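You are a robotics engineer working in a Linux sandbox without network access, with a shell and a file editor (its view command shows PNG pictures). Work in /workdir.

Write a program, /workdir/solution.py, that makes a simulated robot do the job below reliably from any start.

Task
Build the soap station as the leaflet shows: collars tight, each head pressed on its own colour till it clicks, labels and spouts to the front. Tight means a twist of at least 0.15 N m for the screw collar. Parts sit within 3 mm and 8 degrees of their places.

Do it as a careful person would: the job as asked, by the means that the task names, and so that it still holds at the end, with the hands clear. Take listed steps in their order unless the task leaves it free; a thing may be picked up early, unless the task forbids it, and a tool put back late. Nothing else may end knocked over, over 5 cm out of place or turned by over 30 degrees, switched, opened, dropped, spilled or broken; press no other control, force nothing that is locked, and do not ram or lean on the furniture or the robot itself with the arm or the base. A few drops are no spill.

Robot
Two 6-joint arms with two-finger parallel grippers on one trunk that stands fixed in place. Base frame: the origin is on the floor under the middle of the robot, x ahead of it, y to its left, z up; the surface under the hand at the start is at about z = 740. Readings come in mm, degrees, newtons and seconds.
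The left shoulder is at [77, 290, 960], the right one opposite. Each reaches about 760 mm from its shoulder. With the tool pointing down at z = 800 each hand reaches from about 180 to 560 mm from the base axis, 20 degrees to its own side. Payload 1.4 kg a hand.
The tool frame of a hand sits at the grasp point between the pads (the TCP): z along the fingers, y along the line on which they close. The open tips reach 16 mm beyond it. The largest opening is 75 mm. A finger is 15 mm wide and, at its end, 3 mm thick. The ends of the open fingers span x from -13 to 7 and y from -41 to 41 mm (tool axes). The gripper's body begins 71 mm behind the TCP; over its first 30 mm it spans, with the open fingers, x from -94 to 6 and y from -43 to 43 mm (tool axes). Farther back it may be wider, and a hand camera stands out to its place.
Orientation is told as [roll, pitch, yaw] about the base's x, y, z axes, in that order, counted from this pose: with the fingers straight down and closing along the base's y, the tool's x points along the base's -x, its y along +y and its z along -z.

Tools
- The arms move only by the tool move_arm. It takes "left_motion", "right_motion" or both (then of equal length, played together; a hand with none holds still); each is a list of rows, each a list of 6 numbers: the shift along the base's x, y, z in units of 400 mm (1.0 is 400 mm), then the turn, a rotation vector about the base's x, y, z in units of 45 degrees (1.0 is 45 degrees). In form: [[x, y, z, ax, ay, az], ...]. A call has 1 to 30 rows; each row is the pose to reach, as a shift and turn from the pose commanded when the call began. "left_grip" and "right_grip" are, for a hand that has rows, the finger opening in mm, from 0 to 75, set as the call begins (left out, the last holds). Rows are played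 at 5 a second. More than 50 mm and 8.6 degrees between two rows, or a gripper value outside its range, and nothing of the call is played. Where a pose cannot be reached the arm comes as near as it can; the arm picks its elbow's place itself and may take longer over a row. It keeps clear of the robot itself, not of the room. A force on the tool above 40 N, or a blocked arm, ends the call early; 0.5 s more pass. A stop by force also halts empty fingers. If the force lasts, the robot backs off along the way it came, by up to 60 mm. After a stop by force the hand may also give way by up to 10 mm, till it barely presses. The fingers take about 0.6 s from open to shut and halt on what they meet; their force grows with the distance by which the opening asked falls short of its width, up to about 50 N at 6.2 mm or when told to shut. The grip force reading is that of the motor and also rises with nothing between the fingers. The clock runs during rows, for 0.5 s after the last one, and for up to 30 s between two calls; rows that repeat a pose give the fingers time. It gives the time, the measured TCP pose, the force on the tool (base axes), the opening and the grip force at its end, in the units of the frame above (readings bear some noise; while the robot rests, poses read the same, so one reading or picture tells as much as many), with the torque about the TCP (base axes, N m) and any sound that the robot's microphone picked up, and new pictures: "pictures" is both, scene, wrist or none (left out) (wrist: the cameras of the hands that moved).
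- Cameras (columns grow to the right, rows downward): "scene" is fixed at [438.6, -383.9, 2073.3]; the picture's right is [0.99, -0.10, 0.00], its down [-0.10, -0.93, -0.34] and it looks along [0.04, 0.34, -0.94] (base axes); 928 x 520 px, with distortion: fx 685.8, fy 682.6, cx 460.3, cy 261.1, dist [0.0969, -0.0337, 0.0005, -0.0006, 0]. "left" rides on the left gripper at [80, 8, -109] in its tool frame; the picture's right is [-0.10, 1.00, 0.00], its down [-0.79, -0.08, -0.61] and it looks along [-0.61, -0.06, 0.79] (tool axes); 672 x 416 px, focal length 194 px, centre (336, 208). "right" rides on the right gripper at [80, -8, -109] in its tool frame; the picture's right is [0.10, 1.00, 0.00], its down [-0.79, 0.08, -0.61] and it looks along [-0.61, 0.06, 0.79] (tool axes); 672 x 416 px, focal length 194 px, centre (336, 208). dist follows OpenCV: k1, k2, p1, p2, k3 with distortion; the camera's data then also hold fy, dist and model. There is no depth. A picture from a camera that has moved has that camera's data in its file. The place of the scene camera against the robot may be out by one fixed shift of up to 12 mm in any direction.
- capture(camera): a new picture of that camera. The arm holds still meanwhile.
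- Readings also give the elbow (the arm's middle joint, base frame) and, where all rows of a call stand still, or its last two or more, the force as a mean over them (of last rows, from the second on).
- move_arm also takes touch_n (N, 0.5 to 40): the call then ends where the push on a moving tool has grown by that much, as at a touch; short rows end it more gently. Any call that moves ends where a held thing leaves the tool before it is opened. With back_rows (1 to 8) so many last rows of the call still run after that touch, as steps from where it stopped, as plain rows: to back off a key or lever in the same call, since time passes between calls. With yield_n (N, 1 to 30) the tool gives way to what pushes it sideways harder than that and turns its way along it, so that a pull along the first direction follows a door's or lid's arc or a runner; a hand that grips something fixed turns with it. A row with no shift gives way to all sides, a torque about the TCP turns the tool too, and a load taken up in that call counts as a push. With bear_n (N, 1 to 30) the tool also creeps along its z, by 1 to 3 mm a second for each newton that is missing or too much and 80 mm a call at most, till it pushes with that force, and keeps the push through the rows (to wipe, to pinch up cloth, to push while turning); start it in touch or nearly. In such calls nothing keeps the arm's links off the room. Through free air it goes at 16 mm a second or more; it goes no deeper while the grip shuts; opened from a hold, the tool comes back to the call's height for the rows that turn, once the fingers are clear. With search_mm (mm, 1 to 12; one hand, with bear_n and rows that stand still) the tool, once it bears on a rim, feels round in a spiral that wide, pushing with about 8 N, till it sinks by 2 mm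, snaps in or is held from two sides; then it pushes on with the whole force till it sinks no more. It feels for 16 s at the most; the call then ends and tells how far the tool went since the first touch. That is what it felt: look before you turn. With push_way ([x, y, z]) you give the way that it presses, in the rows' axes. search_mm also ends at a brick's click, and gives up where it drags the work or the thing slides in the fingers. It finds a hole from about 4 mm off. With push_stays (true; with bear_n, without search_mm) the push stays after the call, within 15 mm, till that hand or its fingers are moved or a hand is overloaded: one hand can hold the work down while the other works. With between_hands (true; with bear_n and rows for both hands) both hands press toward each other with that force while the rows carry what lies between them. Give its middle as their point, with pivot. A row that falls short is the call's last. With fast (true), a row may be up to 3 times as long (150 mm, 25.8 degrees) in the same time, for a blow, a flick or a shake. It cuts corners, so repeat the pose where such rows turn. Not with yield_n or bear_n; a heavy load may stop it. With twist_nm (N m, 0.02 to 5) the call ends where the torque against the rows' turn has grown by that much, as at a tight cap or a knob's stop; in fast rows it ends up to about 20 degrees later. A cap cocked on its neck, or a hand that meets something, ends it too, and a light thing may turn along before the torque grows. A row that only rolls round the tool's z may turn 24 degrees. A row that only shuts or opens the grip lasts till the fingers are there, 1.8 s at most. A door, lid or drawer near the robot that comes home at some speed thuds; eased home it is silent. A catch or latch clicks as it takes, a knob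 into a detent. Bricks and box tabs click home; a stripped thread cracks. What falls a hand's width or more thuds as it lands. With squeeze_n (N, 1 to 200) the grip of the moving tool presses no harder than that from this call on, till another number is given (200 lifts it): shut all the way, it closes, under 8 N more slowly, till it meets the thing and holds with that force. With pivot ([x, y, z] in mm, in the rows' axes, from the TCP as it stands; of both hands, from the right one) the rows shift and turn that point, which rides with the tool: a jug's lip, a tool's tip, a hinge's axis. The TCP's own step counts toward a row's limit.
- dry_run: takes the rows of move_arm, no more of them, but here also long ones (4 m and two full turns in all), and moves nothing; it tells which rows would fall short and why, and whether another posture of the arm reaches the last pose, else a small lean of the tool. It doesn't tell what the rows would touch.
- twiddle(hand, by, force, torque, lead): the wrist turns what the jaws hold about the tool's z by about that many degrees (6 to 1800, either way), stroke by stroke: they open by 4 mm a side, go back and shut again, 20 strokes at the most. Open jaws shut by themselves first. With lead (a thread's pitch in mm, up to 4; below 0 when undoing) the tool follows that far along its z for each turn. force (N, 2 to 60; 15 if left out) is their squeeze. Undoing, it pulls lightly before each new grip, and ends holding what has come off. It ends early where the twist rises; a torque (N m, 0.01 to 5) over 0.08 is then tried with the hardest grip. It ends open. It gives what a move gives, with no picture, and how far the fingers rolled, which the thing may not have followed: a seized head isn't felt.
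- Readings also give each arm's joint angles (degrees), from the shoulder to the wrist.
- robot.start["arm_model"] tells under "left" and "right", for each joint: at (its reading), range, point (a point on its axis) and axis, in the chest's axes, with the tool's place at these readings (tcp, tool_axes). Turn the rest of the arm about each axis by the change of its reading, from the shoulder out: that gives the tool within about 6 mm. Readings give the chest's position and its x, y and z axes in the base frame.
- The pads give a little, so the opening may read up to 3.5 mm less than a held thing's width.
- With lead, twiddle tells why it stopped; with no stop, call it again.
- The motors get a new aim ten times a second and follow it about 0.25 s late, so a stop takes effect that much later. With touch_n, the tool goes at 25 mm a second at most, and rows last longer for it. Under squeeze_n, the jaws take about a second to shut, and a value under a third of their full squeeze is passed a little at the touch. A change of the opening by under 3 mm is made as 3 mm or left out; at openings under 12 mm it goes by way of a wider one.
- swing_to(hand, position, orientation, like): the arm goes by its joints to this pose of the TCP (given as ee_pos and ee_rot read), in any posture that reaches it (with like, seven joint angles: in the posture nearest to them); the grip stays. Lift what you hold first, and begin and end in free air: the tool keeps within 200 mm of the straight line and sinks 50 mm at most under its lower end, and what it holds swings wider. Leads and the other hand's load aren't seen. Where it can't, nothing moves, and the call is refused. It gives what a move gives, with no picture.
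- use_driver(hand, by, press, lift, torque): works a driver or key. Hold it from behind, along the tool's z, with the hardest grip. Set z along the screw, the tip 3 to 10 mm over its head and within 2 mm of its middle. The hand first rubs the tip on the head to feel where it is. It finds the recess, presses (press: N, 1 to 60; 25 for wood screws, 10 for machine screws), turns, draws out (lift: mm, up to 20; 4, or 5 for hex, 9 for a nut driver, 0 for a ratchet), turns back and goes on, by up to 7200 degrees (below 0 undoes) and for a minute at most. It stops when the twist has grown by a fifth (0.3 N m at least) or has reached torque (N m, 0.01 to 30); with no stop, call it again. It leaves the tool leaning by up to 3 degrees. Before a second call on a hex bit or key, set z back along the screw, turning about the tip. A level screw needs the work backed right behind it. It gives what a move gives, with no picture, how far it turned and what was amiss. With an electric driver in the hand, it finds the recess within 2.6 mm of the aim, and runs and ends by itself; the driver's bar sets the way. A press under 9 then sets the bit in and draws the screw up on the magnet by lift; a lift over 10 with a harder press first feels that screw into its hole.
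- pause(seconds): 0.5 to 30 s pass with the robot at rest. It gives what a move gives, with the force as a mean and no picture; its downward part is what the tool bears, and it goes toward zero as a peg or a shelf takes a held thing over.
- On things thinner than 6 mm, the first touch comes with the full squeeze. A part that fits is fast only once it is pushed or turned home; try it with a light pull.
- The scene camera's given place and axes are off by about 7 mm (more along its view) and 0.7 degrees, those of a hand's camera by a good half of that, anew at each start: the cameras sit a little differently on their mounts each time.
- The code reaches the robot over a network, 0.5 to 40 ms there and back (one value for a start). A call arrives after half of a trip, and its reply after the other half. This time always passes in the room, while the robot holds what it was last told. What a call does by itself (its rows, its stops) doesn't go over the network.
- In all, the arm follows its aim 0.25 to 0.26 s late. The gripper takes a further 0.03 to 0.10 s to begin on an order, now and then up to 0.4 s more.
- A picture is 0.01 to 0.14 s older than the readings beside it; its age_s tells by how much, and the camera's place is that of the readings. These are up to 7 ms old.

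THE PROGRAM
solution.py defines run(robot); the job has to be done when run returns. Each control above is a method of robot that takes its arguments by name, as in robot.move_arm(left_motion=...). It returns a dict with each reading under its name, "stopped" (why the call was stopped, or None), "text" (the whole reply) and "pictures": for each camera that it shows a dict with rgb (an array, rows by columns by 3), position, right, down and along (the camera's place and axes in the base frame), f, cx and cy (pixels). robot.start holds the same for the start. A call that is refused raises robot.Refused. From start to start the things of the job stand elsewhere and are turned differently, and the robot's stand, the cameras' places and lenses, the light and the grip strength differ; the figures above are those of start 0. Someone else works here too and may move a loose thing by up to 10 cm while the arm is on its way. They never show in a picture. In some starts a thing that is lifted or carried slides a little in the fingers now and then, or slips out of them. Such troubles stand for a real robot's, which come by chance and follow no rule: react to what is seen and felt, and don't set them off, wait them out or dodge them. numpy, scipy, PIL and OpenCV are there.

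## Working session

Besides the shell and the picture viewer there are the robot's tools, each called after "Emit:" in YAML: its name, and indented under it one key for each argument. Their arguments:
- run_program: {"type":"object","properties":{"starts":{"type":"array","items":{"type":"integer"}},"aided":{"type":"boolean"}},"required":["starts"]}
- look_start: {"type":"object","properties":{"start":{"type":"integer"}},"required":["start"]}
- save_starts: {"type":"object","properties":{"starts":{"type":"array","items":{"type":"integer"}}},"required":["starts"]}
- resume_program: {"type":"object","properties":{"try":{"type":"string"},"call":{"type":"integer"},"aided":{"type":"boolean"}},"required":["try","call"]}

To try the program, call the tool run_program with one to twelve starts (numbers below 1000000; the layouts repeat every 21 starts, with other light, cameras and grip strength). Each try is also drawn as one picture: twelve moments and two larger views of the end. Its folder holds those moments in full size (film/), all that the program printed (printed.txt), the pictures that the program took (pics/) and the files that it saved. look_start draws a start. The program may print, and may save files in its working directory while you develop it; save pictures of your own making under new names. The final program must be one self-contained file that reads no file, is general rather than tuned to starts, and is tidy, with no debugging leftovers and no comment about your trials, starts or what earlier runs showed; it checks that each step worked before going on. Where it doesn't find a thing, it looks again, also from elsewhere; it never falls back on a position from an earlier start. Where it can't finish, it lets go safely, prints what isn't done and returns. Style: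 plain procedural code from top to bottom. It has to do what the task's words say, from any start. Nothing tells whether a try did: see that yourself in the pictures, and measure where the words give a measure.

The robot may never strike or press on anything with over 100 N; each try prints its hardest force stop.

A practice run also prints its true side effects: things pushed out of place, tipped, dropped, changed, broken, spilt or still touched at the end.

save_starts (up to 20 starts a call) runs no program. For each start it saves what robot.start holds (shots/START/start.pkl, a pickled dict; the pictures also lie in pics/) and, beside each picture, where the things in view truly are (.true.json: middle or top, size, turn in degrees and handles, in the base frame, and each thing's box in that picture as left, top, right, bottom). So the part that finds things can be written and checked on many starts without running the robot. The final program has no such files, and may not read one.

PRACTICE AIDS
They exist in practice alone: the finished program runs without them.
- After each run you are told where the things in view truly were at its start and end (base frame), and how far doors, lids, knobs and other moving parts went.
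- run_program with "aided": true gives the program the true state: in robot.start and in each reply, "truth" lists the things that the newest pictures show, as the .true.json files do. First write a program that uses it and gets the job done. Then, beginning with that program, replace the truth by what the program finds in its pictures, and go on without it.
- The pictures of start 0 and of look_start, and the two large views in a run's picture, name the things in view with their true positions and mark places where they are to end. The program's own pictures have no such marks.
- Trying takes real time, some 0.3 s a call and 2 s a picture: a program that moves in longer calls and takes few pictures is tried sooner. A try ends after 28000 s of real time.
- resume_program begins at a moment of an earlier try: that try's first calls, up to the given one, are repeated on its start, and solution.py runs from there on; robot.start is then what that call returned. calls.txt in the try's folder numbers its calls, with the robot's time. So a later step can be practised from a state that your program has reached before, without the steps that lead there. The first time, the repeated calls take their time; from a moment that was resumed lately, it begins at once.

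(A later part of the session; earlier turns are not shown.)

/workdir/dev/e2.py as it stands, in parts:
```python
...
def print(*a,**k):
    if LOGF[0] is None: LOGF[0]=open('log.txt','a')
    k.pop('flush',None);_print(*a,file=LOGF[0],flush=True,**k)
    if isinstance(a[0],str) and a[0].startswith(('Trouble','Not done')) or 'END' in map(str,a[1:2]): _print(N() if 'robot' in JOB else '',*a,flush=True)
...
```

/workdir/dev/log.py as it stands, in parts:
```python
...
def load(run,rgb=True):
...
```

```bash
cd /workdir; grep -n "Trouble: the station" -B42 -A8 runs/023_start16/printed.txt | cut -c1-150
```

```text
94-      130 z 136.0 lag [1.2 0.2 1.1] yaw 38 F [1.8, -1.4, 0.7] Mz 0.0 op 23.2   
95-      131 z 131.4 lag [1.1 0.4 0.5] yaw 38 F [-1.7, 2.5, 0.2] Mz -0.01 op 23.2   
96-      132 z 128.8 lag [1.  0.2 1.8] yaw 38 F [-0.2, 0.7, 2.0] Mz -0.02 op 23.2   
97-      133 z 125.3 lag [1.7 0.  2.3] yaw 38 F [-1.7, 0.5, 1.5] Mz 0.04 op 23.2   
98-      134 z 119.7 lag [ 0.7 -0.3  0.7] yaw 38 F [-0.6, 0.8, 0.2] Mz 0.0 op 23.2   
99-    135 TRUE soap bottle on holder [-75.2   0.2] foot 12.0 yaw 0 tilt 1
100-    135 fit purple bottle 1 0.44 117 [ 0.1 -0.1  0.   0.2  0.2 -0. ]
101-    135 fit holder 3 0.41 781 [-0.1  0.1 -0.1 -0.3 -1.5  0.2]
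102-135 release 
103-137 check 
104-    138 TRUE soap bottle on holder [-75.2   0.2] foot 12.0 yaw 0 tilt 0
105-    138 fit holder 3 0.42 548 [ 0.5 -0.1  0.3  0.6  1.2  1. ]
106-    138 fit purple bottle 1 0.62 138 [ 0.1 -0.1 -0.  -0.1  0.5 -1.2]
107-138 state 224 s cpu 30
108-138 take right bar w42.0 [ 13.6 504.8 764.   89.8   0.    0. ] in thing [0. 0. 0.]
109-    141 TRUE locking bar on holder [ -5.2 125.7] foot 12.0 yaw 9 tilt 0
110-141 take_stock 
111-    141 fit bar 1 0.49 236 [ 0.1 -0.   0.2 -0.9  0.5  0.6]
112-    147 TRUE locking bar on holder [ -5.2 125.7] foot 12.0 yaw 9 tilt 0
113-    147 fit bar 1 0.36 233 [ 0.1 -0.1 -0.1  0.5  0.2 -0.1]
114-    150 TRUE locking bar on holder [ -5.2 125.7] foot 52.0 yaw 9 tilt 0
115-    150 fit bar 1 0.81 188 [-0.3 -0.4  0.  -0.2  0.5  0.3]
116-150 line_up [ 16.  380.3 854.   78.1  -0.4   0.2]
117-    153 TRUE locking bar on holder [-3.2 40.3] foot 142.0 yaw 0 tilt 0
118-    153 fit bar 1 0.7 181 [-0.3 -0.  -0.   0.   0.  -0. ]
119-    153 fit holder 4 0.57 227 [-0.1  0.4 -0.1  1.5 -0.9 -1.4]
120-    155 TRUE locking bar on holder [  3.3 -39.3] foot 140.0 yaw 0 tilt 1
121-    155 fit bar 1 0.75 171 [ 0.7 -0.   0.  -0.   0.   0. ]
122-    155 fit holder 4 0.48 189 [ 0.2  0.   0.5 -2.5  0.4  0.4]
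123-156 lower 
124-      157 z 157.9 lag [-0.2  0.9 -1.3] yaw 78 F [-3.1, -0.8, -1.5] Mz -0.03 op 41.6   
125-      158 z 156.6 lag [-0.9  0.5  0.4] yaw 78 F [-3.0, -0.4, -0.7] Mz -0.02 op 41.6   
126-      159 z 153.5 lag [-0.9  0.3  0.3] yaw 78 F [-2.1, -0.9, -0.5] Mz -0.08 op 41.6   
127-      160 z 150.6 lag [0.6 0.3 0.4] yaw 78 F [0.0, 1.2, 0.5] Mz -0.04 op 41.6   
128-      161 z 146.0 lag [-0.8 -0.1 -1.2] yaw 78 F [2.5, 1.9, -0.2] Mz -0.04 op 41.6   
129-      162 z 144.9 lag [0.5 0.5 0.7] yaw 78 F [-0.1, -0.2, 0.6] Mz -0.01 op 41.6   
130-      163 z 141.6 lag [ 0.4 -0.6  1.4] yaw 78 F [1.8, 2.4, 3.7] Mz -0.02 op 41.6   
131-      164 z 140.8 lag [ 0.6 -3.6  4.6] yaw 79 F [2.6, 2.4, 9.7] Mz -0.05 op 41.6   
132-      165 z 141.7 lag [ 0.5 -2.3  1.9] yaw 79 F [0.1, 0.3, 3.2] Mz 0.02 op 41.6   
133-    166 TRUE locking bar on holder [ 1.  -0.1] foot 127.0 yaw 0 tilt 1
134-    166 fit bar 1 0.51 175 [-1.7  0.4  0.   0.1 -0.2  0.2]
135-    166 fit holder 4 0.16 109 [-0.  -0.  -0.5  0.7  0.9 -3.2]
136:Trouble: the station is not where it was
137-166 state 271 s cpu 37
138-166 set_down 
139-    168 TRUE locking bar on holder [ -6.5 121.8] foot 54.0 yaw 9 tilt 2
140-    168 fit bar 1 0.8 192 [ 1.1 -0.3 -0.  -0.1  0.2 -0.2]
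141-168 lower 
142-      169 z 47.4 lag [-1.7  0.9 -2.2] yaw 90 F [3.6, 1.7, -1.4] Mz 0.02 op 41.6   
143-      170 z 47.2 lag [-1.1  1.1  0.7] yaw 90 F [1.8, 0.4, 0.0] Mz 0.0 op 41.6   
144-      171 z 44.3 lag [-0.2  0.3  0.7] yaw 90 F [3.2, 1.6, -0.1] Mz -0.02 op 41.6   
--
604-      594 z 211.7 lag [-1.  -0.2 -3.8] yaw -2 F [0.6, 0.9, -6.4] Mz -0.01 op 26.0   
605-594 line_up [  4.7 367.9 915.   -1.4  29.5  -0.2]
606-    596 TRUE pump head on holder [ 74.8 -19.3] foot 192.0 yaw 1 tilt 4
607-    596 fit teal head 1 0.62 26 [-2.9  0.1  1.3 -0.1 -0.8  1.6]
608-    596 fit holder 11 0.25 1017 [-0.7 -1.  -0.2  0.7  0.3  1.4]
609-    596 fit teal bottle 2 0.22 130 [-0.2  0.2 -0.2 -1.4 -1.3  0. ]
610-      598 z 203.8 lag [-3.6 -0.9 -0.2] yaw -3 F [-0.3, 0.7, 0.2] Mz 0.03 op 26.0   
611-      599 z 199.5 lag [-3.8 -0.9 -1.5] yaw -3 F [1.2, 0.4, 1.3] Mz 0.05 op 26.0   
612-      600 z 197.3 lag [-1.  -0.7 -0.7] yaw -3 F [-2.7, 0.4, -1.7] Mz 0.02 op 26.0   
613-      601 z 195.2 lag [ 0.2 -0.5  0.2] yaw -3 F [1.0, -1.5, 1.9] Mz 0.01 op 26.0   
614-      602 z 194.6 lag [1.3 0.4 2.5] yaw -3 F [2.9, 0.1, 7.3] Mz 0.11 op 26.0   
615-      603 z 193.4 lag [3.8 0.5 4.4] yaw -3 F [-1.2, -0.7, 8.1] Mz 0.06 op 26.0   
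616-      604 z 192.7 lag [5.9 0.8 6.7] yaw -3 F [-0.9, -0.2, 11.0] Mz 0.12 op 26.0   
617-      605 z 191.4 lag [9.9 0.8 8.4] yaw -3 F [1.0, -1.2, 11.1] Mz 0.09 op 26.0   
618-      606 z 190.1 lag [13.8  1.  10.1] yaw -3 F [1.1, -0.9, 11.3] Mz 0.06 op 26.0   
619-      607 z 188.7 lag [17.2  1.2 11.7] yaw -3 F [0.8, -0.1, 11.9] Mz 0.03 op 26.0   
620-      608 z 188.2 lag [18.3  1.3 14.2] yaw -3 F [-0.2, -0.8, 12.4] Mz 0.06 op 26.0   
621-      609 z 186.5 lag [22.4  0.6 15.5] yaw -4 F [-2.1, -1.1, 11.1] Mz 0.06 op 26.0   
622-      610 z 185.7 lag [23.3  0.7 17.7] yaw -4 F [-0.4, -1.7, 15.2] Mz 0.13 op 26.0   
623-      611 z 184.6 lag [26.7  0.5 19.6] yaw -4 F [-2.2, -1.7, 16.3] Mz 0.11 op 26.0   
624-      612 z 183.0 lag [29.8 -0.  21. ] yaw -4 F [-0.4, -2.4, 16.0] Mz 0.06 op 26.0   
625-      613 z 181.8 lag [32.4 -0.5 22.7] yaw -4 F [0.1, -2.6, 16.6] Mz 0.05 op 26.0   
626-      614 z 180.2 lag [36.  -0.4 24.2] yaw -4 F [0.9, -2.8, 14.9] Mz 0.05 op 26.0   
627-      615 z 179.2 lag [38.6 -0.3 26.2] yaw -4 F [2.4, -3.6, 15.9] Mz 0.02 op 26.0   
628-      616 z 177.9 lag [41.  -0.2 27.9] yaw -4 F [1.5, -3.3, 16.7] Mz 0.08 op 26.0   
629-      617 z 176.4 lag [43.6 -0.6 29.4] yaw -4 F [3.4, -3.6, 16.3] Mz 0.08 op 26.0   
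630-      618 z 174.8 lag [45.9 -0.8 30.8] yaw -4 F [2.7, -3.0, 16.9] Mz 0.06 op 26.0   
631-      619 z 171.4 lag [46.8  1.  30.4] yaw -3 F [4.5, -0.2, 13.0] Mz -0.03 op 26.0   
632-      620 z 170.0 lag [48.3  1.7 32. ] yaw -3 F [5.2, -0.2, 11.9] Mz 0.05 op 26.0   
633-      621 z 168.2 lag [49.2  1.2 33.1] yaw -3 F [5.1, -0.3, 13.7] Mz 0.04 op 26.0   
634-      622 z 165.4 lag [51.8  1.7 33.4] yaw -3 F [4.5, -1.4, 13.2] Mz 0.06 op 26.0   
635-      623 z 163.2 lag [52.9  1.2 34.2] yaw -3 F [6.0, 0.6, 13.5] Mz 0.03 op 26.0   
636-      624 z 162.0 lag [54.3  1.4 36. ] yaw -3 F [7.1, 0.1, 13.4] Mz 0.04 op 26.0   
637-      625 z 160.3 lag [56.1  1.4 37.3] yaw -3 F [7.4, -1.0, 13.8] Mz 0.08 op 25.9   
638-      626 z 158.8 lag [58.1  1.  38.7] yaw -3 F [7.4, -0.1, 14.5] Mz 0.0 op 25.9   
639-      627 z 156.9 lag [59.9  1.5 39.8] yaw -3 F [7.4, -1.3, 15.3] Mz 0.07 op 25.9   
640-      628 z 185.5 lag [25.7 -0.7 11.4] yaw -3 F [0.7, -0.3, -0.9] Mz -0.01 op 25.9   
641-      629 z 212.3 lag [ 1.   1.4 -3.7] yaw -5 F [-0.5, 0.4, -4.7] Mz -0.06 op 25.9   
642-629 line_up [  4.7 367.6 913.3  -2.7  32.4  -0.2]
643-    631 TRUE pump head on holder [ 71. -17.] foot 185.0 yaw 0 tilt 36
644-    631 fit teal head 1 0.18 21 [ 2.4 -0.1  2.6  0.2  0.5  7.2]
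645-    631 fit holder 11 0.08 886 [-0.5 -0.2 -0.8  6.5 -3.  -3.6]
646:Trouble: the station is not where it was
647-631 state 998 s cpu 76
648-631 set_down 
649-    633 TRUE pump head on holder [-405.5  -78.9] foot 33.0 yaw 63 tilt 88
650-    633 fit teal head 1 0.09 30 [ 1.1 -0.  -0.1  0.   0.3 -1.6]
651-633 lower 
652-      634 z 45.5 lag [-0.7 -4.2 -0.3] yaw -8 F [-4.4, -7.0, -0.1] Mz -0.05 op 26.0   
653-      635 z 44.8 lag [-0.4 -3.1  1.9] yaw -8 F [0.9, 3.2, 4.9] Mz -0.05 op 26.0   
654-      636 z 43.7 lag [-0.7 -2.1  3.8] yaw -8 F [-2.9, -6.2, 5.3] Mz 0.0 op 26.0   
```

```bash
cd /workdir; python dev/m.py tmp/o.png 2 0.7 runs/023_start16/ov/153.jpg runs/023_start16/ov/155.jpg runs/023_start16/ov/166.jpg runs/023_start16/im/166_right.png; python - <<'E'
import sys;sys.path.insert(0,'dev')
from log import load
C=load('runs/023_start16',False)
for n in (138,153,155,166):
    for t in C[n][3].get('truth',[]):
        if 'bottle' in t['name'] or 'holder' in t['name'] or 'locking' in t['name']: print(n,t['name'],t['centre'],t['yaw'],t['tilt'],t['foot_top_z'])
E
sed -n 168,200p runs/023_start16/printed.txt | cut -c1-150
```

```text
138 soap station holder [418.0, -198.0, 799.0] -86.0 0 [740.0, 859.0]
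138 locking bar [543.0, -184.0, 757.0] -77.0 0 [752.0, 763.0]
138 soap bottle [413.0, -123.0, 811.0] -86.0 0 [752.0, 870.0]
138 lotion bottle [418.0, -198.0, 811.0] -86.0 0 [752.0, 870.0]
138 gel bottle [423.0, -273.0, 811.0] -87.0 0 [752.0, 870.0]
138 pump holder [584.0, -463.0, 790.0] -87.0 0 [740.0, 840.0]
153 soap station holder [418.0, -198.0, 799.0] -86.0 0 [740.0, 859.0]
153 locking bar [458.0, -192.0, 888.0] -86.0 0 [882.0, 894.0]
153 soap bottle [413.0, -123.0, 811.0] -86.0 0 [752.0, 870.0]
153 lotion bottle [418.0, -198.0, 811.0] -86.0 0 [752.0, 870.0]
153 gel bottle [423.0, -273.0, 811.0] -87.0 0 [752.0, 870.0]
153 pump holder [584.0, -463.0, 790.0] -87.0 0 [740.0, 840.0]
155 soap station holder [418.0, -198.0, 799.0] -86.0 0 [740.0, 859.0]
155 locking bar [379.0, -204.0, 887.0] -86.0 1 [880.0, 893.0]
155 soap bottle [413.0, -123.0, 811.0] -86.0 0 [752.0, 870.0]
155 lotion bottle [418.0, -198.0, 811.0] -86.0 0 [752.0, 870.0]
155 gel bottle [423.0, -273.0, 811.0] -87.0 0 [752.0, 870.0]
155 pump holder [584.0, -463.0, 790.0] -87.0 0 [740.0, 840.0]
166 soap station holder [418.0, -198.0, 799.0] -86.0 0 [740.0, 859.0]
166 locking bar [418.0, -199.0, 876.0] -86.0 1 [867.0, 884.0]
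166 soap bottle [413.0, -123.0, 811.0] -86.0 0 [752.0, 870.0]
166 lotion bottle [418.0, -200.0, 812.0] -86.0 2 [752.0, 871.0]
166 gel bottle [423.0, -273.0, 811.0] -87.0 0 [752.0, 870.0]
166 pump holder [584.0, -463.0, 790.0] -87.0 0 [740.0, 840.0]
    198 fit holder 4 0.53 279 [ 0.2  0.   0.2 -1.3 -0.2 -0.4]
199 lower 
      200 z 156.6 lag [ 0.5 -1.4 -1.1] yaw -102 F [-2.9, 1.2, -2.9] Mz -0.02 op 41.6   
      201 z 154.8 lag [ 0.5 -1.5  0.1] yaw -102 F [1.6, 0.3, 0.1] Mz -0.01 op 41.6   
      202 z 152.2 lag [ 0.1 -0.6  0.5] yaw -102 F [0.7, -0.4, 0.0] Mz 0.01 op 41.6   
      203 z 149.0 lag [-0.5 -0.3  0.3] yaw -102 F [1.1, 0.2, 0.7] Mz -0.02 op 41.6   
      204 z 145.9 lag [-0.1  0.2  0.1] yaw -102 F [-2.4, -0.4, -0.8] Mz -0.03 op 41.6   
      205 z 143.2 lag [0.3 0.5 0.4] yaw -102 F [0.2, -0.2, 1.0] Mz 0.02 op 41.6   
      206 z 139.4 lag [0.2 0.1 0.6] yaw -102 F [-0.1, -0.9, 0.8] Mz 0.02 op 41.6   
      207 z 134.8 lag [-0.1 -0.1  0. ] yaw -102 F [0.2, -0.7, 0.1] Mz 0.0 op 41.6   
      208 z 130.9 lag [ 0.4 -0.3  0.2] yaw -102 F [0.9, 0.0, 0.2] Mz 0.01 op 41.6   
      209 z 126.8 lag [ 0.3 -0.3  0.1] yaw -102 F [-0.4, -1.3, 0.3] Mz 0.0 op 41.6   
      210 z 122.9 lag [ 0.3 -0.5  0.2] yaw -102 F [0.2, 0.7, 0.8] Mz -0.05 op 41.6   
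      211 z 119.3 lag [0.5 0.1 0.6] yaw -102 F [-0.2, 0.4, 2.5] Mz 0.03 op 41.6   
    212 TRUE locking bar on holder [-1.   0.1] foot 109.0 yaw 0 tilt 1
    212 fit bar 1 0.68 132 [-10.2  -0.8  -0.1  -0.7  -1.1   0.4]
    212 fit holder 4 0.64 172 [ 0.2  0.1  0.1  0.2  0.8 -0. ]
212 release 
214 check 
    215 TRUE locking bar on holder [-1.   0.1] foot 103.0 yaw 0 tilt 0
    215 fit holder 4 0.54 341 [ 0.2 -0.2  0.   0.4  0.9  0.4]
    215 fit bar 1 0.67 192 [-3.8 -0.   0.2 -0.2 -1.1 -0.5]
215 state 344 s cpu 44
215 take right insert 3 w13 [-10.8 533.9 863.5   4.1  30.    0. ] in thing [-100.8   30.     0. ]
    217 TRUE pump insert on holder [215.9 148.3] foot 5.0 yaw -1 tilt 0
217 take_stock 
    217 fit block 4 0.8 299 [-0.5  0.2 -0.2  0.2 -0.8  1.3]
    223 TRUE pump insert on holder [215.9 148.3] foot 5.0 yaw -1 tilt 0
    223 fit block 4 0.75 332 [-0.  -0.1  0.1  1.4 -0.2  0. ]
    226 TRUE pump insert on holder [216.  150.3] foot 113.0 yaw 0 tilt 1
    226 fit insert 3 1 0.57 75 [ 0.2 -0.1 -1.5  0.5 -0.1  2.1]
226 line_up [  4.7 368.6 891.8  -9.3  30.9  -0.1]
    228 TRUE pump insert on holder [76.3  1.7] foot 136.0 yaw 2 tilt 0
```

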